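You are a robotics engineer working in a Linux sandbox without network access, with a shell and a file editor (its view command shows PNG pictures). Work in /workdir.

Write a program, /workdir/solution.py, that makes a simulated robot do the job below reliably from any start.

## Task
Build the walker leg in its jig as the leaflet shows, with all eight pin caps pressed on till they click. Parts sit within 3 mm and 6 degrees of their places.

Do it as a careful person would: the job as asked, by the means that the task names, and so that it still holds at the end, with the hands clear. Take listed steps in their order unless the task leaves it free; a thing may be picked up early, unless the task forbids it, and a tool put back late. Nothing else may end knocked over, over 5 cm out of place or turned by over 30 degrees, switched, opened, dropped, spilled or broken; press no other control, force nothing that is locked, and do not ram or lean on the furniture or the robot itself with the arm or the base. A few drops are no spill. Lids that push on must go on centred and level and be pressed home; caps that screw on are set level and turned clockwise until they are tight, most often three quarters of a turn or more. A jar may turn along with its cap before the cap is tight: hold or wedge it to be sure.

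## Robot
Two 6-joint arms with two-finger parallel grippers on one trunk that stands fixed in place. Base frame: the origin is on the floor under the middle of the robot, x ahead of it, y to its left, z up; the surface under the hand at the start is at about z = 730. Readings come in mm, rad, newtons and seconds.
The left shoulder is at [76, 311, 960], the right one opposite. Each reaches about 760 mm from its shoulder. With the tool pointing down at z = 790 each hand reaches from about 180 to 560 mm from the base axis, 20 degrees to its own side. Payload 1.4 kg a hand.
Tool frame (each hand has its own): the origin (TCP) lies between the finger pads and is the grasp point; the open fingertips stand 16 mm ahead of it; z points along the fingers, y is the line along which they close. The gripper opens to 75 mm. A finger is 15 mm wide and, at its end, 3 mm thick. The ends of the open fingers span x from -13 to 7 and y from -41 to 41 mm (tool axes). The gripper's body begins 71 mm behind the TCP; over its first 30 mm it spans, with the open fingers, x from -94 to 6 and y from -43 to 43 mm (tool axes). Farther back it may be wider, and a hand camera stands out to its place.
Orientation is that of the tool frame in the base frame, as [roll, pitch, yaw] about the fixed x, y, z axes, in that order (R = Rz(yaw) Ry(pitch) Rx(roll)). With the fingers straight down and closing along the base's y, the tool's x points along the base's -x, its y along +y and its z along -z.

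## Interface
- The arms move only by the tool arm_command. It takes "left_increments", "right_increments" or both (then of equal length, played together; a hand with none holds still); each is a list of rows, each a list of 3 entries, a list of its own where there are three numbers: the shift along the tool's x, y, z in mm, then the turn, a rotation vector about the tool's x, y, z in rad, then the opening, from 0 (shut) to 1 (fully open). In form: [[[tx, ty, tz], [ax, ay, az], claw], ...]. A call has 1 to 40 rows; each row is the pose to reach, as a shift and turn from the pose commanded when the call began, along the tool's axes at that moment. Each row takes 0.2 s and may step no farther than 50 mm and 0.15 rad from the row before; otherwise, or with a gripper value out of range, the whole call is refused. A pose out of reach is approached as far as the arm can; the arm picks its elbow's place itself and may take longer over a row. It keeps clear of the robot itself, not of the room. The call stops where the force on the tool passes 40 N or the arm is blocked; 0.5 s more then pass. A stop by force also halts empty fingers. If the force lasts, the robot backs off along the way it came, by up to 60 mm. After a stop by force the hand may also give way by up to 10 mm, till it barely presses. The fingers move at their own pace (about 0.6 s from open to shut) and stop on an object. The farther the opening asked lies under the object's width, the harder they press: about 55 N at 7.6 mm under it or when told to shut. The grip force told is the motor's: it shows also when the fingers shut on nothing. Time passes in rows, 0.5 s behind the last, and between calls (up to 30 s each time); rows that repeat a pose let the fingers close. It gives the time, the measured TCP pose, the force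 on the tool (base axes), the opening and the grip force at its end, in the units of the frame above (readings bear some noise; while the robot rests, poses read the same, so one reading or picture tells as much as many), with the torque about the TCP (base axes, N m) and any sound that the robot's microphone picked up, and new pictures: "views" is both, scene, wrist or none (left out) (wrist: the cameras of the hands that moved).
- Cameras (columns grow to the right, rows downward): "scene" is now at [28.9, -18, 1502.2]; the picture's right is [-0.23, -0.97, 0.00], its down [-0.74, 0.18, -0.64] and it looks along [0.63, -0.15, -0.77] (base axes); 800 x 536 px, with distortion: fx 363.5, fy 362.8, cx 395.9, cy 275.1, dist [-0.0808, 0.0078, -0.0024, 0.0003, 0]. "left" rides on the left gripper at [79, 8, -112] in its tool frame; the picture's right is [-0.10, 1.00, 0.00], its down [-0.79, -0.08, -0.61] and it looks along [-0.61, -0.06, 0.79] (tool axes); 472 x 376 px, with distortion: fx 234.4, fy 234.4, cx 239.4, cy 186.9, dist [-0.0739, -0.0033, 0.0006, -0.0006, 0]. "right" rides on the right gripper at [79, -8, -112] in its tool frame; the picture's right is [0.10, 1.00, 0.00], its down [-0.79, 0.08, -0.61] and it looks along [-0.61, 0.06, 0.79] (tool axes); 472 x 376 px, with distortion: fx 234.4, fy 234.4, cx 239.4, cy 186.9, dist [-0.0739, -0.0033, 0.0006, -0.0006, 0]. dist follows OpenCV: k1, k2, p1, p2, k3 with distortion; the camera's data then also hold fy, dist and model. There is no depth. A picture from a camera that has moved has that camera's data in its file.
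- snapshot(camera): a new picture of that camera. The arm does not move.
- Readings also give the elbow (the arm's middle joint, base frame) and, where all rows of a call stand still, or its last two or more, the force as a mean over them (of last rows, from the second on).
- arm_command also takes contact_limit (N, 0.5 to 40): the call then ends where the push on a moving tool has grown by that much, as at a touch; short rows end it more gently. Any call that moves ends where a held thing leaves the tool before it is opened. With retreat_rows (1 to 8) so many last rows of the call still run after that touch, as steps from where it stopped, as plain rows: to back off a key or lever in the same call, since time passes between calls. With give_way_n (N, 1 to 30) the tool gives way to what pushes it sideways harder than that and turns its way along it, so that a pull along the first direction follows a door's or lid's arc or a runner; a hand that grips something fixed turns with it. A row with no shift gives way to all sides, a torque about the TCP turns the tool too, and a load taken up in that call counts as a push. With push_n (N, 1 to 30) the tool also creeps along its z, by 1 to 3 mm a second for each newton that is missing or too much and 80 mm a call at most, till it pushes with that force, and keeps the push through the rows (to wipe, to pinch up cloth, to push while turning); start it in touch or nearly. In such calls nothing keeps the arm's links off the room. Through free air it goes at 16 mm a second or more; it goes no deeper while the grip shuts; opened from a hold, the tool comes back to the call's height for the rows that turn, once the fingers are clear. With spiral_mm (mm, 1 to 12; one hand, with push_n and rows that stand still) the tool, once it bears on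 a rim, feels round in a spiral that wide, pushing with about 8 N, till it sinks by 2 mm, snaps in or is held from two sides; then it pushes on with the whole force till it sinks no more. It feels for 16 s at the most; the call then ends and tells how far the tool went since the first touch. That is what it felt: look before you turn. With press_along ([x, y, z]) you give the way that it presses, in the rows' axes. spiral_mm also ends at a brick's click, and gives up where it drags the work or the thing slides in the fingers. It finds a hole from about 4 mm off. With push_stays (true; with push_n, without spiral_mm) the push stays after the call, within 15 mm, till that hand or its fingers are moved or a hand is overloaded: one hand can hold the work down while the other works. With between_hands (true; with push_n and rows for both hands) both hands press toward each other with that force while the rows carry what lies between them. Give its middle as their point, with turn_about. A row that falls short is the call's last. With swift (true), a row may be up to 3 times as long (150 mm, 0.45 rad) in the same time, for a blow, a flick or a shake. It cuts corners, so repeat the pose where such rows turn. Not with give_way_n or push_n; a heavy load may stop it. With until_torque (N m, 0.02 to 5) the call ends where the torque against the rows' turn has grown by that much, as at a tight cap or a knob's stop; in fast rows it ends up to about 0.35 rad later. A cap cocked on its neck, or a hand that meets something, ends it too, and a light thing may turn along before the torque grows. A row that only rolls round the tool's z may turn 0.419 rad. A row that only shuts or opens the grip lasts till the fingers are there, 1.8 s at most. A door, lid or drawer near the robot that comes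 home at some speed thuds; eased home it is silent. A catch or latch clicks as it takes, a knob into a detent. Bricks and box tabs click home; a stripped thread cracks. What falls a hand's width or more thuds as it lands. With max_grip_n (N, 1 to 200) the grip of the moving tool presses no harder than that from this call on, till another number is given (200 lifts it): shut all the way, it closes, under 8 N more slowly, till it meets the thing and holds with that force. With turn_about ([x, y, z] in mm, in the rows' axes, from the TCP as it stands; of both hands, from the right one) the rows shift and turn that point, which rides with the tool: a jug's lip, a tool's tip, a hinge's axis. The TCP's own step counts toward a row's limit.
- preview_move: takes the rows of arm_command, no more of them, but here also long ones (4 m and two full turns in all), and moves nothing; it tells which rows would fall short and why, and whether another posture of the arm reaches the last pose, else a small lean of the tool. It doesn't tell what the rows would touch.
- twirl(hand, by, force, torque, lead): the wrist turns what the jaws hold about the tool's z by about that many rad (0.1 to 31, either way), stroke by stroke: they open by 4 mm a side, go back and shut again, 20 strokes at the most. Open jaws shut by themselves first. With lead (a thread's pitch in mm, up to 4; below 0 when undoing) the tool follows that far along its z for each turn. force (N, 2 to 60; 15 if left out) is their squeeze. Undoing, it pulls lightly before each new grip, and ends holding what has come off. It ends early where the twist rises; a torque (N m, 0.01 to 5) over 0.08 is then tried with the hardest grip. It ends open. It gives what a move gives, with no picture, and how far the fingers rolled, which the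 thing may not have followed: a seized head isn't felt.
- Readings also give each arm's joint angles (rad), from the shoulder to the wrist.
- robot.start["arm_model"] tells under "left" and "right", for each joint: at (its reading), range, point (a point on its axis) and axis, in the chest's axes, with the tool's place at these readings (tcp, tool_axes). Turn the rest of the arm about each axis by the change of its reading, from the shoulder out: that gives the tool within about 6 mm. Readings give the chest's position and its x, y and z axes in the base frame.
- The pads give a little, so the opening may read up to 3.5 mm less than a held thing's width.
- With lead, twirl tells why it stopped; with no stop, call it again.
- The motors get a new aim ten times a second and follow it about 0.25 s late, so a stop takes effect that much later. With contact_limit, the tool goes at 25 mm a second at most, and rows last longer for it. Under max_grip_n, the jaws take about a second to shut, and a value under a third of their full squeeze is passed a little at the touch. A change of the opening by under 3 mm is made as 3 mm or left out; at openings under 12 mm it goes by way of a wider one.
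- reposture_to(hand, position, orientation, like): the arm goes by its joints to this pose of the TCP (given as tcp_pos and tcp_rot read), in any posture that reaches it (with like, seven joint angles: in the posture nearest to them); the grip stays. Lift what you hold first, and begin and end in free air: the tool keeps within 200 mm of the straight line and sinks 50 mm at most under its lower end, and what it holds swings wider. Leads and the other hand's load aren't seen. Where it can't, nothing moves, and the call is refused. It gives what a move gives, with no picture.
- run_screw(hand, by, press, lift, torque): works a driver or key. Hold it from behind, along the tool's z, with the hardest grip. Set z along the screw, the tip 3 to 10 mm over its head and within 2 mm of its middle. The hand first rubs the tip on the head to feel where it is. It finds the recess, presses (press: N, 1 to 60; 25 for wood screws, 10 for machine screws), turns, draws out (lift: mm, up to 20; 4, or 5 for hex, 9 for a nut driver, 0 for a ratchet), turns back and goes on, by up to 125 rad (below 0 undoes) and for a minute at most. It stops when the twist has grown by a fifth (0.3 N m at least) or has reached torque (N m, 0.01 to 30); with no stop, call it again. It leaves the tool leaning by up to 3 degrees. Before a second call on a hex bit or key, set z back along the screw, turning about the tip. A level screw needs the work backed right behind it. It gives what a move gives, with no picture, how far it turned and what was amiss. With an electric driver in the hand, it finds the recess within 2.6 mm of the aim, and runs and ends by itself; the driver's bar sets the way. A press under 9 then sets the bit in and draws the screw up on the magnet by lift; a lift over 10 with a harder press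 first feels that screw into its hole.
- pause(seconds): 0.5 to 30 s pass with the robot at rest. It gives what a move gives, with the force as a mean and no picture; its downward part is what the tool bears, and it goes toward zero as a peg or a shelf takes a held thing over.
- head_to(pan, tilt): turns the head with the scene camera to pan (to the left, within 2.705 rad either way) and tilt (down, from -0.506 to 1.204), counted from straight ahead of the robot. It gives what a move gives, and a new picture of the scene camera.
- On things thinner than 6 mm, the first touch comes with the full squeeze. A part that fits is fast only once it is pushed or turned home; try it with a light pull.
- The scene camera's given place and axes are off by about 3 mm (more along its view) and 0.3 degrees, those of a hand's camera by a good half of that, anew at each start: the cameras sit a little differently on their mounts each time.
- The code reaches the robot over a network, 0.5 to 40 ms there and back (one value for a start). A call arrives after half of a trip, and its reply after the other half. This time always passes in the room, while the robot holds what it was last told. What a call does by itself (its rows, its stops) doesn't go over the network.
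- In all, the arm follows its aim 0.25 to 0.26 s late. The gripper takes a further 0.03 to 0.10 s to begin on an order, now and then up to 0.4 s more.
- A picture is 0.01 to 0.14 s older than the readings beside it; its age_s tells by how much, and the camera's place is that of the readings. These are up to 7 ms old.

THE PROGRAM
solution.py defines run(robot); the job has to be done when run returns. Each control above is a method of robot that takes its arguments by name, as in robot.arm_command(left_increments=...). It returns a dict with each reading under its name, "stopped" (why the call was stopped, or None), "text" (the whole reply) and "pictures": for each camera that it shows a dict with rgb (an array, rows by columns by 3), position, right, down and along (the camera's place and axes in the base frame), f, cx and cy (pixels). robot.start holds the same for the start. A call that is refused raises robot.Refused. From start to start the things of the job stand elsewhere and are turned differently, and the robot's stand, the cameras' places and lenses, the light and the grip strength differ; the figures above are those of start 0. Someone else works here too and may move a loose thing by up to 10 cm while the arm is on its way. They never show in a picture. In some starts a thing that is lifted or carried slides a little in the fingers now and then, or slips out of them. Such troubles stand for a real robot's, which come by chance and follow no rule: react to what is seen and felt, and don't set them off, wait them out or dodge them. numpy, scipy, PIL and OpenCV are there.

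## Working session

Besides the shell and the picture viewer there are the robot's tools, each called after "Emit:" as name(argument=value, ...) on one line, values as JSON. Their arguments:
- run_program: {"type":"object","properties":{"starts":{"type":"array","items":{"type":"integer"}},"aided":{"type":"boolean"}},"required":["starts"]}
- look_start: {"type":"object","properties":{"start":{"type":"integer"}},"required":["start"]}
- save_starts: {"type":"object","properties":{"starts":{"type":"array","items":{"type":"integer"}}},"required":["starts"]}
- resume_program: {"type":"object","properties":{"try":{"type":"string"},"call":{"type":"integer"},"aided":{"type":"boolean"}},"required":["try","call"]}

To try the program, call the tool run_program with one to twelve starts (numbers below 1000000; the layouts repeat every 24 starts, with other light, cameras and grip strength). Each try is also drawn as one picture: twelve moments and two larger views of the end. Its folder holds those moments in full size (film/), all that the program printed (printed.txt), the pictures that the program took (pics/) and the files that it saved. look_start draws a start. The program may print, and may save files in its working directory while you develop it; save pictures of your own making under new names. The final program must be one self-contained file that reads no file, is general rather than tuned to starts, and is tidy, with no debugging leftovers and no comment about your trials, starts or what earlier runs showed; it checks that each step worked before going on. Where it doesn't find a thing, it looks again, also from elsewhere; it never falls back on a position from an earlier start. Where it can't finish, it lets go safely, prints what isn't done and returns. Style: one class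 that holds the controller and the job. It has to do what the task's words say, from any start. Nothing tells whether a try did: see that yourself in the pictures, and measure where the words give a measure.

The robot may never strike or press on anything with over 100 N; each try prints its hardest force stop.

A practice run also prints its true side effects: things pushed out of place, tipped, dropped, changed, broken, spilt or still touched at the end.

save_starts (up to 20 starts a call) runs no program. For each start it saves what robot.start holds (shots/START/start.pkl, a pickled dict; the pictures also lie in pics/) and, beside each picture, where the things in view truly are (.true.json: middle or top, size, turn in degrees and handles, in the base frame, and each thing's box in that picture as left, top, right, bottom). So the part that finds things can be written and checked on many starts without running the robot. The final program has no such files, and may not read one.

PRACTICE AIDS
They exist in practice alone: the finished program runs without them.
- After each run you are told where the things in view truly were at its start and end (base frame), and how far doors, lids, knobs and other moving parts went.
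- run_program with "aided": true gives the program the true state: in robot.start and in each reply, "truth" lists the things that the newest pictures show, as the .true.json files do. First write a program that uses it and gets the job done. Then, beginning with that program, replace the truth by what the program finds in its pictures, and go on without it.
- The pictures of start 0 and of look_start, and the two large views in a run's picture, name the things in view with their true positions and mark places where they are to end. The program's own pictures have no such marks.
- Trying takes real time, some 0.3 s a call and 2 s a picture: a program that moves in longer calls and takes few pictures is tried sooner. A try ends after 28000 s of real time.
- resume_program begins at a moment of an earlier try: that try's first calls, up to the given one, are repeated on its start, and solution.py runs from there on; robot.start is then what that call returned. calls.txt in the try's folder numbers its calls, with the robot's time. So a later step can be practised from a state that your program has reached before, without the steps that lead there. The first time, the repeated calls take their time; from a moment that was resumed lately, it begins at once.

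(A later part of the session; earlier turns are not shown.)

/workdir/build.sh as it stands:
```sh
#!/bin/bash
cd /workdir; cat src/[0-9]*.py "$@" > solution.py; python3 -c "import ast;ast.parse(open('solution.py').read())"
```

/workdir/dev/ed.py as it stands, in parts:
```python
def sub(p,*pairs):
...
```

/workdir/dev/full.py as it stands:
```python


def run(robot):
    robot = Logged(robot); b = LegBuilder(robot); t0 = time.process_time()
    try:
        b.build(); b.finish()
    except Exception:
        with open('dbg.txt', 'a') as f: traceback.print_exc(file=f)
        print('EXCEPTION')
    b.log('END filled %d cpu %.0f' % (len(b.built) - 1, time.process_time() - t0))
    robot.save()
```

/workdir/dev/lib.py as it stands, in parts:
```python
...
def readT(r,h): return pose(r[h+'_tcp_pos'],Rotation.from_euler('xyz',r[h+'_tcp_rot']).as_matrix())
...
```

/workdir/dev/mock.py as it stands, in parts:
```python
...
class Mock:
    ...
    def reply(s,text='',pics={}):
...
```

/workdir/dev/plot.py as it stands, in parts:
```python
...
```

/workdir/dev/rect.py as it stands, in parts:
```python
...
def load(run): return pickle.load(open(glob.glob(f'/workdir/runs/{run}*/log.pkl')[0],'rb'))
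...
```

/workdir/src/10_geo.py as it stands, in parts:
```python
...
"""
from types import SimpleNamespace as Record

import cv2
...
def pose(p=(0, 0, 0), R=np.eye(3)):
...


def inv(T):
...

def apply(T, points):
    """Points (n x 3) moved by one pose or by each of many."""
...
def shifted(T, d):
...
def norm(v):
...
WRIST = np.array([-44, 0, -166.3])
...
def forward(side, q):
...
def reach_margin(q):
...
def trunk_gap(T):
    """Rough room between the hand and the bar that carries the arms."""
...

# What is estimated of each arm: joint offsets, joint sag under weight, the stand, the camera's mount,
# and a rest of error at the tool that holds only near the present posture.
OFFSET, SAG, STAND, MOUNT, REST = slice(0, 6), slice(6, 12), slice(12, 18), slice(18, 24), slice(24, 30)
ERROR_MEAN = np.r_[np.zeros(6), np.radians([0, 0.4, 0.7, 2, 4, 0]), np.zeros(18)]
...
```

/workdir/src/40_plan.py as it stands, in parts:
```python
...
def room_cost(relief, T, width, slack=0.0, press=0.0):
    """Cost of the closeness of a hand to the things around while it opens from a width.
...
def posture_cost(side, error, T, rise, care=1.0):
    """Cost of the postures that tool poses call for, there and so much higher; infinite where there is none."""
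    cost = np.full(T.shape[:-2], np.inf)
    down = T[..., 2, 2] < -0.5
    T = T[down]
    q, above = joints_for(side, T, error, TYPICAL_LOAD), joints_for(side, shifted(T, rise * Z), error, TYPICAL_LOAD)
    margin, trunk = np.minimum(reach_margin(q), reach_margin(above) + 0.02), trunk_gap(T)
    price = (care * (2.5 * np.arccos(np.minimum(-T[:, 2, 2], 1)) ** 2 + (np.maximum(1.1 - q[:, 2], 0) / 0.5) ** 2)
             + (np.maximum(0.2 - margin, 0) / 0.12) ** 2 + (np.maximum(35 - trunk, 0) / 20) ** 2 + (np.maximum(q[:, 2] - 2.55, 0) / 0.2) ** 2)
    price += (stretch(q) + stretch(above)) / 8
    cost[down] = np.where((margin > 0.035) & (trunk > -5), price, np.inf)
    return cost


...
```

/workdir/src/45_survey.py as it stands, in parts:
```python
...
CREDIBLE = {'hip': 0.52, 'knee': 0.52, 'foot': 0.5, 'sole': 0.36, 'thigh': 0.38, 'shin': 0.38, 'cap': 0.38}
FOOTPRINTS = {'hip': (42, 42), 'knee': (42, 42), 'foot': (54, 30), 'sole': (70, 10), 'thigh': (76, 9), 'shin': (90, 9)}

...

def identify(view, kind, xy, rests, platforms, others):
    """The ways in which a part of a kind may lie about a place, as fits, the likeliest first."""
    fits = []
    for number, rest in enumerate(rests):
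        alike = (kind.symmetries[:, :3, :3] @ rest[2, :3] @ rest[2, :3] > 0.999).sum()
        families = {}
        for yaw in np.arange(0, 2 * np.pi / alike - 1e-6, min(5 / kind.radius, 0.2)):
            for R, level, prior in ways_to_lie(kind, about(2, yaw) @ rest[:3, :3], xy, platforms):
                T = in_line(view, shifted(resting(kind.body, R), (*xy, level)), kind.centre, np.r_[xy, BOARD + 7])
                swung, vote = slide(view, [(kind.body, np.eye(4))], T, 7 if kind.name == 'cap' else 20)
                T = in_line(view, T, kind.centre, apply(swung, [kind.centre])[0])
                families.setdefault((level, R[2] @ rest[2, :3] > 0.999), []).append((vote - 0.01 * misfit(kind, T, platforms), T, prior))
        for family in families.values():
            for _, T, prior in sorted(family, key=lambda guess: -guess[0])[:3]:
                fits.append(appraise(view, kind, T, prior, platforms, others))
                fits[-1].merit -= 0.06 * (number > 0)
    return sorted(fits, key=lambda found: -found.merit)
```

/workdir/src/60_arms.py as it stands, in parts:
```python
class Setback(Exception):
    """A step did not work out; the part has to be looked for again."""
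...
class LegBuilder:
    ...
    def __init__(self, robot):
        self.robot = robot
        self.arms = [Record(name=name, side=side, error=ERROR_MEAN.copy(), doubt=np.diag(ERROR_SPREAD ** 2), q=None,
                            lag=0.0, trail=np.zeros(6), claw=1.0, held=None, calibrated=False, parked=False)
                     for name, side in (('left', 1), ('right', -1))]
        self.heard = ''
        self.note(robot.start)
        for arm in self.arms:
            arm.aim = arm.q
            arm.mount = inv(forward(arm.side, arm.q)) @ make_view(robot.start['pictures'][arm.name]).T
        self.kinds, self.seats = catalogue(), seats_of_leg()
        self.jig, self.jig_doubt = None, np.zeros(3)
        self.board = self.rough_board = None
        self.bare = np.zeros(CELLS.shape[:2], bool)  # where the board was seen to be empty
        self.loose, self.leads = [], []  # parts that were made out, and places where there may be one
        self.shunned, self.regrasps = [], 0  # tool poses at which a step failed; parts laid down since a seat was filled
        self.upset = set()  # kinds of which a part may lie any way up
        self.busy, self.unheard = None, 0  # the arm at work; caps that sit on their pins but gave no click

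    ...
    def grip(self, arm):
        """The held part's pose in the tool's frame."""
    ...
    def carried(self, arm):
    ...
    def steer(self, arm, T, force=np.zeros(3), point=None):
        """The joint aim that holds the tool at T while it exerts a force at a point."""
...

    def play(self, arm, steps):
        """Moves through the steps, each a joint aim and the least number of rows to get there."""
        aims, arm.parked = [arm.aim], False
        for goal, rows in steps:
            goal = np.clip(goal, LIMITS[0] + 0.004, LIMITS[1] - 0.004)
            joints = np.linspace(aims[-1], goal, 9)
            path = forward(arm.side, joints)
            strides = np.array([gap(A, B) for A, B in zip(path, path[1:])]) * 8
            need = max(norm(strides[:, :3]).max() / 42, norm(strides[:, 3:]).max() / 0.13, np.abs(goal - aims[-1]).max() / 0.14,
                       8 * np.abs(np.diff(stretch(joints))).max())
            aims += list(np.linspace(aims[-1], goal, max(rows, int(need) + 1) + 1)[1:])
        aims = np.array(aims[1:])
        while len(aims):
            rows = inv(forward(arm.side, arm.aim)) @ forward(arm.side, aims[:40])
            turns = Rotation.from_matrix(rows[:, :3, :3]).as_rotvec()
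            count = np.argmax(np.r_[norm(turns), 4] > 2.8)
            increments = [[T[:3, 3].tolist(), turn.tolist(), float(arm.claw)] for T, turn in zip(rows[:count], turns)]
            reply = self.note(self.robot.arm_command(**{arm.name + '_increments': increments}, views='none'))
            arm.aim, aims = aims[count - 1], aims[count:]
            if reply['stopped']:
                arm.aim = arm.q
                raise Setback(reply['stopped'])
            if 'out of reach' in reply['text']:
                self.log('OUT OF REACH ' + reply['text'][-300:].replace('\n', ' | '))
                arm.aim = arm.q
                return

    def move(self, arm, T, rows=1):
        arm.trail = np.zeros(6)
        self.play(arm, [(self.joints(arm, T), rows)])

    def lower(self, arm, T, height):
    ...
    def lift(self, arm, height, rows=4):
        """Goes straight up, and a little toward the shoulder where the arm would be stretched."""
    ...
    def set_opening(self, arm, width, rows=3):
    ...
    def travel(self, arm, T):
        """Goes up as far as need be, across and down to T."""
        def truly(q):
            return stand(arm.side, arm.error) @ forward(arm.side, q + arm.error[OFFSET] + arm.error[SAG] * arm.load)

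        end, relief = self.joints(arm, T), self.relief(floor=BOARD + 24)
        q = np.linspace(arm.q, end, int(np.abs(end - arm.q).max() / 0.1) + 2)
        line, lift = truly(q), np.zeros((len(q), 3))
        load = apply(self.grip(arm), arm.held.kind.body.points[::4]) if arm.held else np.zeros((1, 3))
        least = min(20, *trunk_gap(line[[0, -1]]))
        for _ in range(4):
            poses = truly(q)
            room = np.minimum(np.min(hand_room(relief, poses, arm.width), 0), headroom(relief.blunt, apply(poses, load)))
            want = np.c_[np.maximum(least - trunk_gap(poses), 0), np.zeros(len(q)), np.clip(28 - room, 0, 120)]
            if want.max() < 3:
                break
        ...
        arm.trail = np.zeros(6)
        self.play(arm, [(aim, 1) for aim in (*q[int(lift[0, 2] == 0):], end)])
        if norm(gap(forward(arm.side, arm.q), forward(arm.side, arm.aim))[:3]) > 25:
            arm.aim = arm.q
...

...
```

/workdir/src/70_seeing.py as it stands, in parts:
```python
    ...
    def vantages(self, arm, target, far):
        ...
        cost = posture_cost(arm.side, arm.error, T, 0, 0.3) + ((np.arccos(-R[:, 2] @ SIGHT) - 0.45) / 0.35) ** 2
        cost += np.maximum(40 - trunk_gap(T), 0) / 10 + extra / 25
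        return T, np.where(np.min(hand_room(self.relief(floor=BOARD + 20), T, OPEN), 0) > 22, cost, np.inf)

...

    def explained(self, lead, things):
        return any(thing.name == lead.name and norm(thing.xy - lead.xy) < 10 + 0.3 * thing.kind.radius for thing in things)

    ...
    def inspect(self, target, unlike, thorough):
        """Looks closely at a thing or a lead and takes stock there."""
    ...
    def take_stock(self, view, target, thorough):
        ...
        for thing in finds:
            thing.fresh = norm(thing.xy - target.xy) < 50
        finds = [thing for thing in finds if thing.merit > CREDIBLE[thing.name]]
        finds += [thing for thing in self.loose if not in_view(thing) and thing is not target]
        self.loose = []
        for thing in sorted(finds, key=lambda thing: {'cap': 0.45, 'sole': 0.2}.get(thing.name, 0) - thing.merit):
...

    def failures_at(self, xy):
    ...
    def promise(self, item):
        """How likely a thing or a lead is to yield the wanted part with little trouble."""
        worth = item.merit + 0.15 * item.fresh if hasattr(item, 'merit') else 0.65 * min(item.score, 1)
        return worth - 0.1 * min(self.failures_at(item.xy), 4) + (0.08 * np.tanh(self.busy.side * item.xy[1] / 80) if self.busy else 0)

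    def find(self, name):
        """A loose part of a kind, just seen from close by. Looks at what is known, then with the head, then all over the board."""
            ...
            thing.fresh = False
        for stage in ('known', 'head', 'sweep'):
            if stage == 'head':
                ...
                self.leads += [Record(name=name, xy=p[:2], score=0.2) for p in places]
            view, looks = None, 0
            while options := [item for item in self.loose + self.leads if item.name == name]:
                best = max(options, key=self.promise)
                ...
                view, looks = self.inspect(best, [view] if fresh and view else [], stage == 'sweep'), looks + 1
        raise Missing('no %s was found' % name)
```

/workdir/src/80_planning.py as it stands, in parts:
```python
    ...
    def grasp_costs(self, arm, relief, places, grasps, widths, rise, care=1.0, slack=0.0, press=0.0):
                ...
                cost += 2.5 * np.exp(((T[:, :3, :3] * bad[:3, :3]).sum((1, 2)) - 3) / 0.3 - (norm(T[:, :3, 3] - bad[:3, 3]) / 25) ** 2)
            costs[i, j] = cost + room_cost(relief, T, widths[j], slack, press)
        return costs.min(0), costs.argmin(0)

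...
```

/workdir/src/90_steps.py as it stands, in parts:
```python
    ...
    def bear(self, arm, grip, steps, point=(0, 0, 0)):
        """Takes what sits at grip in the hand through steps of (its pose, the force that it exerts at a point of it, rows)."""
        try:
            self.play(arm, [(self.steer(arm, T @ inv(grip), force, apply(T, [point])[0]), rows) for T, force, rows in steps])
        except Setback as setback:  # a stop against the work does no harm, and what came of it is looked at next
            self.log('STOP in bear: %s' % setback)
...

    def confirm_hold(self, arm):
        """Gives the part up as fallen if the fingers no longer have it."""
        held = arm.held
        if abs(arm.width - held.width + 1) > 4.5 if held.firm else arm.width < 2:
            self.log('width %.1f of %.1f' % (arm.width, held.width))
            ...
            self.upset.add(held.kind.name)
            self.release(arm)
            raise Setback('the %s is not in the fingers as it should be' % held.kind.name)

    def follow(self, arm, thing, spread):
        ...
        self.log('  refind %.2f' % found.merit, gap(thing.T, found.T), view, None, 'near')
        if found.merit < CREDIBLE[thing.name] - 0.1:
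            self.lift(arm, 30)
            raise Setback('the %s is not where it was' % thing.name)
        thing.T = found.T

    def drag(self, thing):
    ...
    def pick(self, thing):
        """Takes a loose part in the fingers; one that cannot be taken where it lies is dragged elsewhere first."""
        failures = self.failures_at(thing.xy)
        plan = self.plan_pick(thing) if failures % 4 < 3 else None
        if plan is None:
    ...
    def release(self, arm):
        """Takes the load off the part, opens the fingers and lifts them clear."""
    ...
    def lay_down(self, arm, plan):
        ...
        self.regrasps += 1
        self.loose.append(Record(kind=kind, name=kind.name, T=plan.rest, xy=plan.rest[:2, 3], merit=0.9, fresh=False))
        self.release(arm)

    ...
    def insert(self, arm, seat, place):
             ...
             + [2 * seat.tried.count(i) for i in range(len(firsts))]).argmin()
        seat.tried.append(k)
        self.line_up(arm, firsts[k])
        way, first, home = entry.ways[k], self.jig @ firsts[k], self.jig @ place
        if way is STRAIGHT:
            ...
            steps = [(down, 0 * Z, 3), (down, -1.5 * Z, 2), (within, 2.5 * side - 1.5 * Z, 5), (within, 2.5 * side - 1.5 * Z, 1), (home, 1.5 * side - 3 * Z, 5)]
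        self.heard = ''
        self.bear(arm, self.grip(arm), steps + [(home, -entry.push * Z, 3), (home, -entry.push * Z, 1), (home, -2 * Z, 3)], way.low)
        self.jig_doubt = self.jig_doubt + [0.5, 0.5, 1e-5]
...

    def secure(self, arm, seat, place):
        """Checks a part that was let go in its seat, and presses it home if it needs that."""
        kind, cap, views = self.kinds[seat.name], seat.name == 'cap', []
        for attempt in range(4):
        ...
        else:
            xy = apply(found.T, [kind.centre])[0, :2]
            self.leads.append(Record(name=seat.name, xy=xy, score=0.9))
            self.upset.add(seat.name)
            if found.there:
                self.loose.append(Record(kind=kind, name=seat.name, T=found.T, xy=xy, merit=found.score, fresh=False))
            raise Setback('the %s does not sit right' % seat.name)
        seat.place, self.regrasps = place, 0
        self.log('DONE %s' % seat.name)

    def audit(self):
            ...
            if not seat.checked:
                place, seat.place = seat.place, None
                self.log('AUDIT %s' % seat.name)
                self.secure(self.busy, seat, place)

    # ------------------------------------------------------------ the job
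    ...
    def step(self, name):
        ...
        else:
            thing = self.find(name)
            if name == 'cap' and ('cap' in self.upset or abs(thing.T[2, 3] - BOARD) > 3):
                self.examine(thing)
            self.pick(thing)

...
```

```bash
cd /workdir && for d in runs/019* runs/020* runs/025*; do awk -v d=${d#runs/} '/PICK sole/{p=$0; n=0; s=1} s&&/grip|SETBACK/{print d, p, "=>", $0; s=0}' $d/dbg.txt | cut -c1-170; done; grep -h "sole" runs/025*/dbg.txt | grep "SETBACK\|judge" | cut -c1-130 | head -5; awk '$1>=150 && $1<=215' runs/025_start67/dbg.txt | cut -c1-150
```

```text
019_start0 135 PICK sole [576. 166.] left cost 6.5 lean 37 w 20 seat  => 143   grip 0.67 w 17.5 [-0.6 -1.9 -0.0|0.08 0.22 -0.45]
019_start1 89 PICK sole [613. -12.] right cost 5.2 lean 37 w 18 seat  => 112 SETBACK the sole is not where it was 
019_start1 114 PICK sole [565. -17.] right cost 3.0 lean 22 w 18 seat  => 122   grip 0.70 w 15.9 [-0.3 0.1 0.2|-0.02 0.10 -0.14]
019_start10 102 PICK sole [ 538. -186.] right cost 0.8 lean 0 w 18 seat  => 110   grip 0.60 w 16.2 [-0.5 0.1 -0.1|0.05 -0.03 0.11]
019_start13 133 PICK sole [615. -42.] right cost 10.0 lean 38 w 18 LAY  => 141   grip 0.58 w 15.8 [-1.7 0.0 -0.4|-0.14 -0.43 -0.25]
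019_start13 151 PICK sole [ 422. -221.] right cost 0.8 lean 0 w 18 seat  => 160   grip 0.54 w 16.1 [-0.3 0.1 0.2|0.05 0.32 -0.13]
019_start4 125 PICK sole [ 428. -344.] right cost 2.9 lean 0 w 20 seat  => 133   grip 0.74 w 17.4 [-0.1 -1.2 0.1|-0.03 -0.02 0.22]
019_start5 110 PICK sole [ 428. -365.] right cost 0.8 lean 0 w 18 seat  => 118   grip 0.77 w 16.1 [-0.6 0.2 -0.2|0.07 -0.09 0.08]
020_start26 129 PICK sole [ 628. -173.] right cost 6.5 lean 38 w 20 seat  => 138   grip 0.77 w 17.4 [-0.2 -1.3 0.5|0.10 0.48 -0.41]
020_start27 129 PICK sole [554. -23.] right cost 2.9 lean 22 w 18 seat  => 138   grip 0.64 w 15.9 [-0.3 -0.0 0.0|0.19 -0.16 0.11]
020_start30 133 PICK sole [640. 108.] left cost 6.4 lean 38 w 20 seat  => 143   grip 0.74 w 17.3 [-2.5 -2.1 -1.5|-0.28 18.96 0.41]
020_start30 153 PICK sole [559.  18.] right cost 4.3 lean 30 w 18 seat  => 163   grip 0.63 w 15.6 [0.5 -0.2 0.6|0.10 -0.10 -0.06]
020_start32 93 PICK sole [236.  94.] left cost 4.1 lean 8 w 18 seat  => 102   grip 0.61 w 16.1 [0.2 -0.6 0.2|0.26 0.05 -0.92]
020_start32 112 PICK sole [483. 276.] left cost 0.8 lean 0 w 18 seat  => 122   grip 0.59 w 16.1 [-0.8 -0.2 -0.0|-0.18 0.02 -0.10]
020_start33 188 PICK sole [ 604. -230.] right cost 56.5 lean 39 w 20 LAY  => 197   grip 0.65 w 17.3 [0.3 1.3 -0.3|0.06 -0.13 -0.74]
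020_start33 207 PICK sole [ 524. -184.] right cost 60.1 lean 8 w 20 LAY  => 216   grip 0.63 w 17.6 [-0.8 1.1 -0.6|-0.02 -0.13 -0.18]
020_start33 226 PICK sole [ 499. -266.] right cost 66.3 lean 7 w 16 LAY  => 235   grip 0.55 w 14.4 [-0.1 -0.6 0.3|0.03 0.65 -0.00]
020_start33 245 PICK sole [ 420. -303.] right cost 33.6 lean 23 w 20 LAY  => 254   grip 0.63 w 17.6 [0.2 2.6 -0.3|-0.07 0.63 -0.06]
020_start33 264 PICK sole [ 493. -305.] right cost 0.8 lean 0 w 18 seat  => 273   grip 0.59 w 15.8 [-0.6 -0.2 -0.2|0.07 0.10 -0.38]
020_start35 138 PICK sole [581. -89.] right cost 4.6 lean 23 w 20 seat  => 148   grip 0.44 w 17.5 [-1.3 -1.2 -0.6|0.18 0.12 -1.49]
020_start36 123 PICK sole [587. -47.] right cost 8.4 lean 30 w 18 LAY  => 132   grip 0.59 w 16.0 [-0.4 0.1 0.3|-0.05 -0.10 0.06]
020_start36 142 PICK sole [ 385. -242.] right cost 0.8 lean 0 w 18 seat  => 152   grip 0.68 w 16.2 [-0.7 0.3 -0.5|-0.19 -0.12 0.50]
020_start38 112 PICK sole [ 557. -337.] right cost 1.4 lean 8 w 18 seat  => 121   grip 0.67 w 16.0 [-0.2 0.3 0.2|0.05 -0.30 -0.15]
020_start44 134 PICK sole [597. -86.] right cost 6.5 lean 23 w 20 seat  => 142 SETBACK the fingers met something beside the sole 
020_start44 144 PICK sole [597. -85.] right cost 9.1 lean 22 w 20 seat  => 152 SETBACK the fingers met something beside the sole 
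020_start44 156 PICK sole [597. -86.] right cost 11.5 lean 22 w 20 seat  => 164 SETBACK the fingers met something beside the sole 
020_start44 180 PICK sole [597. -85.] right cost 14.0 lean 22 w 20 seat  => 188 SETBACK the fingers met something beside the sole 
020_start44 202 PICK sole [597. -85.] right cost 16.5 lean 22 w 20 seat  => 210 SETBACK the fingers met something beside the sole 
020_start44 224 PICK sole [597. -86.] left cost 16.9 lean 45 w 9 LAY  => 235 SETBACK stopped in row 4 (left hand): the force on the tool passed its limit at 40 N (the rea
020_start44 249 PICK sole [597. -84.] right cost 18.9 lean 23 w 20 seat  => 257 SETBACK the fingers met something beside the sole 
020_start44 272 PICK sole [598. -84.] left cost 19.4 lean 45 w 9 LAY  => 284 SETBACK the sole is not in the fingers as it should be 
020_start44 297 PICK sole [601. -85.] right cost 21.0 lean 23 w 20 seat  => 307   grip 0.47 w 17.5 [-0.2 -1.7 0.4|0.31 0.95 -1.47]
020_start44 317 PICK sole [ 522. -262.] right cost 0.8 lean 0 w 18 seat  => 326   grip 0.44 w 16.1 [-0.4 0.2 -0.3|0.05 -0.16 0.69]
020_start46 109 PICK sole [ 492. -341.] right cost 0.8 lean 0 w 18 seat  => 118   grip 0.58 w 16.1 [-1.2 0.2 -0.6|0.01 0.05 -0.12]
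025_start15 125 PICK sole [ 532. -243.] right cost 5.4 lean 23 w 20 seat  => 134   grip 0.74 w 17.6 [-1.5 1.5 -1.1|-0.12 1.05 0.31]
025_start16 118 PICK sole [509. -94.] right cost 1.9 lean 15 w 18 seat  => 127   grip 0.61 w 16.0 [0.3 0.5 0.8|0.09 0.14 0.33]
025_start18 119 PICK sole [639. -46.] right cost 11.8 lean 53 w 18 LAY  => 128   grip 0.71 w 16.2 [-1.3 -0.2 -0.5|-0.17 0.15 0.00]
025_start18 138 PICK sole [ 438. -274.] right cost 0.9 lean 0 w 18 seat  => 147   grip 0.74 w 16.2 [-0.0 -0.0 -0.1|0.07 -0.30 -0.03]
025_start23 152 PICK sole [269. -34.] right cost 3.4 lean 0 w 20 seat  => 161   grip 0.70 w 17.5 [-0.2 -1.2 0.1|0.14 0.39 -0.91]
025_start41 118 PICK sole [629.  96.] left cost 6.3 lean 30 w 20 seat  => 125 SETBACK stopped in row 3 (left hand): the held thing left the tool; the commanded pose is no
025_start41 137 PICK sole [654.  93.] left cost 68.3 lean 45 w 20 LAY  => 147   grip 0.63 w 17.5 [0.9 -0.5 0.2|0.04 -0.15 -0.50]
025_start41 174 PICK sole [ 377. -162.] right cost 19.2 lean 38 w 20 LAY  => 183   grip 0.54 w 17.8 [-0.2 1.5 -0.3|0.01 0.29 -0.40]
025_start41 193 PICK sole [ 522. -205.] right cost 0.9 lean 0 w 18 seat  => 203   grip 0.51 w 16.0 [-1.4 -0.2 -0.6|-0.03 0.57 0.19]
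025_start45 113 PICK sole [ 577. -128.] right cost 5.1 lean 23 w 20 seat  => 122   grip 0.58 w 17.6 [-0.2 -0.9 -0.2|-0.04 0.12 0.37]
025_start55 134 PICK sole [ 262. -304.] right cost 19.2 lean 3 w 16 LAY  => 144 SETBACK the sole is not in the fingers as it should be 
025_start55 152 PICK sole [ 263. -166.] right cost 5.9 lean 23 w 9 seat  => 162 SETBACK the sole is not in the fingers as it should be 
025_start55 171 PICK sole [253. -69.] right cost 16.9 lean 5 w 16 LAY  => 180   grip 0.66 w 13.7 [-0.0 -0.3 0.4|0.04 -0.30 0.96]
025_start55 190 PICK sole [ 345. -268.] right cost 0.9 lean 0 w 18 seat  => 199   grip 0.66 w 16.2 [-0.5 -0.0 -0.0|0.06 -0.06 0.16]
025_start60 126 PICK sole [280.  99.] right cost 4.3 lean 0 w 20 seat  => 131 SETBACK the sole is not where it was 
025_start60 164 PICK sole [317. 161.] left cost 8.3 lean 38 w 20 seat  => 168 SETBACK the sole is not where it was 
025_start60 205 PICK sole [583. -43.] right cost 8.7 lean 30 w 18 LAY  => 214   grip 0.66 w 16.2 [-0.4 -0.1 -0.2|0.36 -0.28 -0.69]
025_start60 224 PICK sole [ 563. -201.] right cost 0.9 lean 0 w 18 seat  => 234   grip 0.56 w 16.0 [-0.3 0.1 -0.1|0.12 0.01 -0.42]
025_start62 114 PICK sole [ 550. -345.] right cost 1.4 lean 8 w 18 seat  => 123   grip 0.66 w 16.0 [-0.1 -0.0 -0.1|0.33 -0.46 -0.18]
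025_start67 148 PICK sole [546.  72.] left cost 7.5 lean 37 w 20 seat  => 157   grip 0.66 w 17.6 [0.7 -2.5 0.3|0.10 0.10 -0.20]
025_start67 200 PICK sole [560. -65.] right cost 2.9 lean 22 w 18 seat  => 209   grip 0.44 w 16.0 [-1.1 -0.3 -0.5|-0.10 0.16 -0.26]
025_start68 143 PICK sole [607. -88.] right cost 7.5 lean 22 w 20 seat  => 152   grip 0.62 w 17.5 [0.1 -2.0 0.1|0.03 0.13 0.18]
025_start70 116 PICK sole [ 490. -346.] right cost 0.9 lean 8 w 18 seat  => 125   grip 0.65 w 16.0 [-0.2 0.4 0.1|0.18 0.17 -0.13]
144 SETBACK the sole did not go in 
157   judge sole 0.76 0.27 0.30 n113 jig 0.63 n329 chi6 like 0.36 [0.0 0.4 -0.4|1.02 -0.85 -0.67]
165   judge sole 0.79 0.79 0.59 n118 jig 0.61 n720 chi5 like 0.85 [0.4 -0.3 0.8|0.24 -0.57 -0.22]
167   judge sole 0.75 0.74 0.73 n98 jig 0.60 n992 chi12 like 0.64 [0.1 -0.5 1.5|1.45 0.73 0.11]
295   judge sole 0.80 0.39 0.37 n81 jig 0.72 n1251 chi7 like 0.37 [-0.5 -0.1 0.8|2.95 0.08 0.13]
151   refind 0.61 [-0.0 -1.8 -0.6|-0.16 0.07 -0.05]
153   refind 0.62 [0.4 0.5 -0.2|0.13 0.13 0.23]
154   at 18 [0.4 -0.1 -1.2|0.05 0.43 -0.00]
157   grip 0.66 w 17.6 [0.7 -2.5 0.3|0.10 0.10 -0.20]
157 SEAT [126.   2.] cost 1.8 lean 37 
161   hover 13 jig 0.72 n313 chi2 grip 0.67 [-2.1 -1.1 15.9|0.81 -1.40 -0.68]
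163   hover 5 jig 0.64 n287 chi2 grip 0.65 [-1.3 1.1 1.2|0.50 0.28 -0.26]
165   pushed way 1 jig 0.56 n264 chi12 grip 0.64 [0.1 -1.5 15.4|-1.05 0.10 -0.11]
166 SETBACK the sole did not go in 
167 SEAT [126.   2.] cost 4.3 lean 37 
171   hover 13 jig 0.59 n313 chi4 grip 0.61 [-5.8 -0.5 11.1|0.76 -0.79 -1.13]
173   hover 5 jig 0.60 n296 chi20 grip 0.65 [-1.0 1.5 3.5|0.95 -0.26 -0.49]
175   pushed way 1 jig 0.56 n263 chi7 grip 0.65 [1.4 -3.0 15.7|-1.12 0.12 0.11]
176 SETBACK the sole did not go in 
177 SEAT [126.   2.] cost 6.8 lean 37 
181   hover 13 jig 0.63 n312 chi12 grip 0.63 [-5.3 -2.2 12.0|0.61 -0.90 -1.54]
183   hover 5 jig 0.63 n287 chi7 grip 0.66 [-1.5 -0.3 1.7|0.39 -0.10 -0.23]
185   pushed way 1 jig 0.58 n262 chi15 grip 0.65 [0.5 -1.0 15.5|-0.52 0.10 -0.03]
186 SETBACK the sole did not go in 
187 LAY [560. -60. 744.] cost 10.1 
198 stock sole [560. -60.] jig 0.50 n683 chi8: sole[560. -64.]0.42/0 
200 stock sole [560. -64.] jig 0.70 n410 chi2: sole[560. -65.]0.51/0 cap[536. -69.]0.31/0 cap[569. -51.]0.31/89 sole[560. -65.]0.52/0 
200 PICK sole [560. -65.] right cost 2.9 lean 22 w 18 seat 
203   refind 0.49 [-0.7 0.9 -0.3|-0.04 0.13 0.95]
205   refind 0.42 [0.2 -0.7 -0.1|-0.04 0.02 -0.46]
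206   at 18 [1.2 -0.2 -0.7|0.14 0.05 0.00]
209   slid? 0.44 -> 0.47 [-2.5 -0.1 1.2|-0.25 -0.87 -0.16]
209   grip 0.44 w 16.0 [-1.1 -0.3 -0.5|-0.10 0.16 -0.26]
209 SEAT [126.   2.] cost 0.6 lean 23 
213   slid? 0.46 -> 0.50 [-1.5 -0.1 1.7|0.14 -1.11 0.21]
213   hover 13 jig 0.60 n631 chi7 grip 0.46 [-0.4 -1.5 12.3|-1.25 -0.30 0.50]
215   slid? 0.52 -> 0.54 [-0.5 0.2 0.4|-0.12 -0.79 -0.23]
215   hover 5 jig 0.60 n608 chi7 grip 0.52 [-0.1 -1.5 4.8|-0.34 0.10 0.28]
```

```bash
cd /workdir && cat > /tmp/a.py <<'E'
exec(open('/workdir/dev/lib.py').read())
import re
for d in sorted(glob.glob('/workdir/runs/02[5]_*')):
    L,V=pickle.load(open(d+'/log.pkl','rb'))
    gaps=[]
    for i,(n,k,r) in enumerate(L):
        if n=='arm_command':
            h='left' if 'left_increments' in k else 'right'; T=readT(r,h)
            p = apply(T, [(0, 0, 0), (87, 0, -121), (-44, 0, -110), (-94, 0, -70), WRIST])
            g=(np.hypot(np.maximum(p[..., 0] - 150, 0), p[..., 2] - 850) - [63, 35, 89, 66, 60])
            if 'out of reach' in r['text']: print(d[-11:],i,h,T[:3,3],'z',T[:3,2],'x',T[:3,0],'gaps',g.round(),'cam',p[1].round(), r[h+'_gripper_width'])
            else: gaps.append(g)
    print(d[-11:],np.min(gaps,0).round())
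E
python3 /tmp/a.py; awk '$1>=288 && $1<=312' runs/025_start55/dbg.txt | cut -c1-150
```

```text
025_start15 752 right [ 206.  -149.   815.4] z [-0.07  0.58 -0.81] x [-0.76  0.49  0.42] gaps [ 3. 65. 14. 67. 70.] cam [ 148. -177.  950.] 74.9
025_start15 753 right [ 205.1 -149.   813.1] z [-0.07  0.59 -0.81] x [-0.76  0.49  0.42] gaps [ 3. 62. 13. 67. 67.] cam [ 147. -177.  947.] 74.9
025_start15 [-20.  13.   7.  31.  52.]
025_start16 [48. 37. 14. 27. 65.]
025_start18 [102.  48.  70.  45. 107.]
025_start23 [ 57.  34.  59.  47. 107.]
025_start41 [ 88.  51.  71.  40. 110.]
025_start45 [94. 77. 60. 44. 95.]
025_start55 153 right [ 240.2 -142.6  820.6] z [ 0.27 -0.21 -0.94] x [-0.09 -0.98  0.19] gaps [32. 78.  3. 16. 68.] cam [ 200. -202.  951.] 74.9
025_start55 297 left [234.5 246.9 823.9] z [ 0.21 -0.48 -0.85] x [-0.41 -0.83  0.37] gaps [25. 77.  6. 42. 61.] cam [174. 232. 959.] 74.9
025_start55 298 left [234.5 246.9 823.8] z [ 0.21 -0.48 -0.85] x [-0.41 -0.83  0.37] gaps [25. 77.  6. 42. 61.] cam [174. 232. 959.] 74.9
025_start55 [ 19.  25. -17.  12.  21.]
025_start60 165 left [305.9 146.7 810.4] z [ 0.51  0.14 -0.85] x [-0.85 -0.06 -0.52] gaps [ 98.  -8.  69. 146. 106.] cam [170. 124. 868.] 74.5
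025_start60 166 left [305.9 146.7 810.4] z [ 0.51  0.14 -0.85] x [-0.85 -0.06 -0.52] gaps [ 98.  -8.  69. 146. 106.] cam [170. 124. 868.] 74.5
025_start60 [ 52.  17.  67.  54. 104.]
025_start62 383 right [338.6 -20.2 803.8] z [ 0.57 -0.28 -0.77] x [-0.6   0.5  -0.62] gaps [131.  33.  77. 149. 103.] cam [217.  57. 843.] 12.6
025_start62 [35. 23. 46. 40. 94.]
025_start67 [80. 28. 10. 54. 38.]
025_start68 [ 97. 101. 115. 110. 143.]
025_start70 [ 6. 25. 18. 41. 82.]
289   pushed way 0 jig 0.64 n432 chi6 grip 0.82 [-0.1 -0.3 0.2|-0.40 0.12 0.10]
293   judge shin 0.87 0.87 0.79 n181 jig 0.63 n579 chi15 like 0.92 [0.2 -0.2 0.7|-0.57 0.10 0.43]
293 DONE shin 
296 stock shin [250. 254.] jig 0.74 n757 chi2: shin[253. 258.]0.81/22 
296 PICK shin [253. 258.] left cost 16.3 lean 31 w 14 LAY 
297 OUT OF REACH e: 0.0 | right_joint angles: [-0.668, 0.079, 0.0, 1.73, 1.276, 1.583, -0.654] | right_elbow: [92.1, -325.0, 1222.9] | left joints all
298 OUT OF REACH e: 0.0 | right_joint angles: [-0.668, 0.079, 0.0, 1.73, 1.276, 1.583, -0.654] | right_elbow: [92.1, -325.0, 1222.9] | left joints all
299   refind 0.73 [0.4 1.3 -0.4|0.02 -0.00 -0.16]
301   refind 0.68 [0.8 0.6 -0.2|-0.06 -0.09 0.26]
302   at 18 [-1.7 -0.3 1.3|-0.40 0.46 0.46]
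305   grip 0.64 w 13.0 [-0.1 -0.0 -0.6|0.10 -0.01 -0.82]
305 LAY [360. 240. 744.] cost 9.1 
```

```bash
cd /workdir && cp -r src src_old_ctx7 && cat dev/ed.py && cat > /tmp/e.py <<'E'
exec(open('/workdir/dev/ed.py').read())
sub('10_geo.py',
 ("from types import SimpleNamespace as Record\n", "import re\nfrom types import SimpleNamespace as Record\n"),
 ("\n\n# What is estimated of each arm", '''

def trunk_hides(eye, point):
    """Whether that bar may stand between a camera and a point."""
    share = np.clip((eye[..., 2] - 876) / (eye[..., 2] - point[..., 2]), 0, 1)
    return eye[..., 0] + share * (point - eye)[..., 0] < 166


# What is estimated of each arm'''))
sub('40_plan.py',
 ("    margin, trunk = np.minimum(reach_margin(q), reach_margin(above) + 0.02), trunk_gap(T)\n",
  "    margin = np.minimum(reach_margin(q), reach_margin(above) + 0.02)\n    trunk = np.min([trunk_gap(shifted(T, share * rise * Z)) for share in (0, 0.5, 1)], 0)\n"))
sub('45_survey.py',
 ("def identify(", '''def alike(a, b):
    """Whether two finds are of one kind of part in much the same pose."""
    turns = (a.T @ a.kind.symmetries)[:, :3, :3] * b.T[:3, :3]
    return a.name == b.name and norm(a.xy - b.xy) < 8 and (a.name == 'cap' or turns.sum((1, 2)).max() > 2.85)


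def identify('''),
 ("        alike = (kind.symmetries", "        repeats = (kind.symmetries"), ("2 * np.pi / alike", "2 * np.pi / repeats"))
sub('60_arms.py',
 ("        self.upset = set()", "        self.unsure = None  # a seat that a part may be in, with its pose there, until that is checked\n        self.upset = set()"),
 ('''    def play(self, arm, steps):
        """Moves through the steps, each a joint aim and the least number of rows to get there."""''',
  '''    def play(self, arm, steps, pressing=False):
        """Moves through the steps, each a joint aim and the least number of rows to get there; tells whether all were in reach."""'''),
 (("            arm.aim, aims = aims[count - 1], aims[count:]", "    def move("), '''            if reply['stopped']:
                arm.aim = arm.q
                raise Setback(reply['stopped'])
            if short := re.search(r'out of reach.*?row (\\d+)', reply['text']):
                self.log('OUT OF REACH ' + reply['text'][short.start():][:150].replace('\\n', ' | '))
                arm.aim = [arm.aim, *aims][int(short[1]) - 1] if pressing else arm.q
                return False
            arm.aim, aims = aims[count - 1], aims[count:]
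        return True

'''),
 ("forward(arm.side, arm.aim))[:3]) > 25:", "forward(arm.side, end))[:3]) > 30:"))
sub('70_seeing.py',
 ("        cost += np.maximum(40 - trunk_gap(T), 0) / 10 + extra / 25\n",
  "        cost += np.maximum(40 - trunk_gap(T), 0) / 10 + extra / 25 + 5 * trunk_hides((T @ arm.mount)[:, :3, 3], target)\n"),
 ("            thing.fresh = norm(thing.xy - target.xy) < 50\n", '''            thing.fresh = norm(thing.xy - target.xy) < 50
            thing.looks = thing.fresh + max((old.looks for old in self.loose if old.name == thing.name and norm(old.xy - thing.xy) < 25), default=0)
            thing.evidence = thing.merit - CREDIBLE[thing.name] + max((old.evidence for old in self.loose if alike(old, thing)), default=0)
'''),
 ("        worth = item.merit + 0.15 * item.fresh if hasattr(item, 'merit') else 0.65 * min(item.score, 1)\n",
  '''        if hasattr(item, 'merit'):
            worth = item.merit + 0.15 * item.fresh - 0.12 * item.looks * (item.evidence < CONVINCING)
        else:
            worth = 0.65 * min(item.score, 1)
'''),
 (("            view, looks = None, 0\n", "        raise Missing"), '''            view = None
            for _ in range(70):
                best = max((item for item in self.loose + self.leads if item.name == name), key=self.promise, default=None)
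                fresh = getattr(best, 'fresh', False)
                if fresh and (best.evidence >= CONVINCING or best.looks > 5):
                    return best
                if best is None or self.promise(best) < least:
                    break
                view = self.inspect(best, [view] if fresh and view else [], stage == 'sweep')
'''),
 ("        for stage in ('known', 'head', 'sweep'):", "        for stage, least in (('known', 0.2), ('head', 0.0), ('sweep', -np.inf)):"))
sub('45_survey.py',
 ("FOOTPRINTS = {", "CONVINCING = 0.2  # by so much in all the merits of a part's sightings have to pass what is credible\nFOOTPRINTS = {"))
sub('80_planning.py',
 ("            costs[i, j] = cost + room_cost(relief, T, widths[j], slack, press)\n",
  "            cost += 3 * trunk_hides((T @ arm.mount)[:, :3, 3] + 13 * Z, T[:, :3, 3])\n            costs[i, j] = cost + room_cost(relief, T, widths[j], slack, press)\n"))
sub('90_steps.py',
 (("        try:\n            self.play(arm, [(self.steer(arm, T @ inv(grip), force", "        except Setback as setback:  # a stop"),
  '''        aims = [(self.steer(arm, T @ inv(grip), force, apply(T, [point])[0]), rows) for T, force, rows in steps]
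        try:
            if not self.play(arm, aims, pressing=True):
                self.play(arm, aims[-1:], pressing=True)
'''),
 ('''        if found.merit < CREDIBLE[thing.name] - 0.1:
            self.lift(arm, 30)
            raise Setback('the %s is not where it was' % thing.name)
        thing.T = found.T
''', '''        if found.merit > CREDIBLE[thing.name] - 0.1:
            thing.T = found.T
        elif not trunk_hides(view.T[:3, 3], thing.T[:3, 3]):
            self.lift(arm, 30)
            raise Setback('the %s is not where it was' % thing.name)
'''),
 ("        failures = self.failures_at(thing.xy)\n", "        failures, thing.evidence, thing.looks = self.failures_at(thing.xy), 0.0, 0\n"),
 ("        self.loose.append(Record(kind=kind, name=kind.name, T=plan.rest, xy=plan.rest[:2, 3], merit=0.9, fresh=False))\n", "        self.expect(kind, plan.rest)\n"),
 ("                self.loose.append(Record(kind=kind, name=seat.name, T=found.T, xy=xy, merit=found.score, fresh=False))\n", "                self.expect(kind, found.T)\n"),
 ("        held = arm.held\n        hold = arm,", "        held, self.unsure = arm.held, None\n        hold = arm,"),
 ("        seat.tried.append(k)\n", "        seat.tried.append(k)\n        self.unsure, self.heard = (seat, place), ''\n"),
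 ("        self.heard = ''\n        self.bear(arm, self.grip(arm), steps", "        self.bear(arm, self.grip(arm), steps"),
 ("        self.release(arm)\n        self.secure(arm, seat, place)\n", "        self.release(arm)\n"),
 ('''    def secure(self, arm, seat, place):
        """Checks a part that was let go in its seat, and presses it home if it needs that."""
        kind, cap, views =''', '''    def secure(self):
        """Checks the part that was let go at its seat, and presses it home if it needs that."""
        arm, (seat, place) = self.busy, self.unsure
        kind, cap, views ='''),
 ("            xy = apply(found.T, [kind.centre])[0, :2]\n            self.leads.append(Record(name=seat.name, xy=xy, score=0.9))\n",
  "            self.unsure = None\n            self.leads.append(Record(name=seat.name, xy=apply(found.T, [kind.centre])[0, :2], score=0.9))\n"),
 ("        seat.place, self.regrasps = place, 0\n", "        seat.place, self.unsure, self.regrasps = place, None, 0\n"),
 ("                place, seat.place = seat.place, None\n", "                self.unsure, seat.place = (seat, seat.place), None\n"),
 ("                self.secure(self.busy, seat, place)\n", "                self.secure()\n"),
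 ("        else:\n            thing = self.find(name)\n", "        elif self.unsure:\n            self.secure()\n        else:\n            thing = self.find(name)\n"))
sub('70_seeing.py',
 ("    def explained(self, lead, things):", '''    def expect(self, kind, T):
        """Notes a loose part that is known to have been left in a pose."""
        self.loose.append(Record(kind=kind, name=kind.name, T=T, xy=apply(T, [kind.centre])[0, :2], merit=0.9, fresh=False, looks=0, evidence=0.15))

    def explained(self, lead, things):'''))
E
python3 /tmp/e.py; ./build.sh dev/harness.py dev/full.py; python3 -m pyflakes solution.py 2>&1 | head; time python3 dev/m.py 14 | tail -5
```

```text
def sub(p,*pairs):
    p='/workdir/src/'+p; s=open(p).read()
    for a,b in pairs:
        if isinstance(a,tuple): i=s.index(a[0]); a=s[i:s.index(a[1],i+1)] if a[1] else s[i:]
        assert a in s,(p,a[:60]); s=s.replace(a,b)
    open(p,'w').write(s)
python3.13: No module named pyflakes
Not done: cap.
MOCK 14 filled 15 calls 430 pics 266 t 1016 cpu 131
real	2m16.287s
user	2m17.965s
sys	0m0.860s
```

```bash
cd /workdir && cat > dev/fault.py <<'E'

LIMIT_CALLS = 1300
class Faulty(LegBuilder):
    def deliver(self, arm):
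        if not hasattr(self, 'faults'):
            self.rng = np.random.default_rng(int(abs(self.robot.start['left_tcp_pos'][0]) * 10) + int(self.robot.start['pictures']['left']['f'] * 10))
            self.faults = {int(self.rng.integers(0, 4)), int(self.rng.integers(4, 8)), int(self.rng.integers(8, 16))}
        n = len(self.built) - 1
        if n in self.faults:
            self.faults.remove(n)
            tool = self.tool(arm); goal = (self.jig @ self.seats[n].T)[:3, 3]; u = self.rng.uniform(0, 1)
            self.travel(arm, shifted(tool, u * (goal - tool[:3, 3]) * [1, 1, 0] + 25 * Z))
            self.log('FAULT %s at %s u %.2f' % (arm.held.kind.name, self.carried(arm)[:3, 3].round(), u))
            self.set_opening(arm, arm.width + 14, 5)
            raise Setback('the held thing left the tool')
        super().deliver(arm)
LegBuilder = Faulty
E
./build.sh dev/harness.py dev/fault.py dev/full.py
```

```text
(no output)
```

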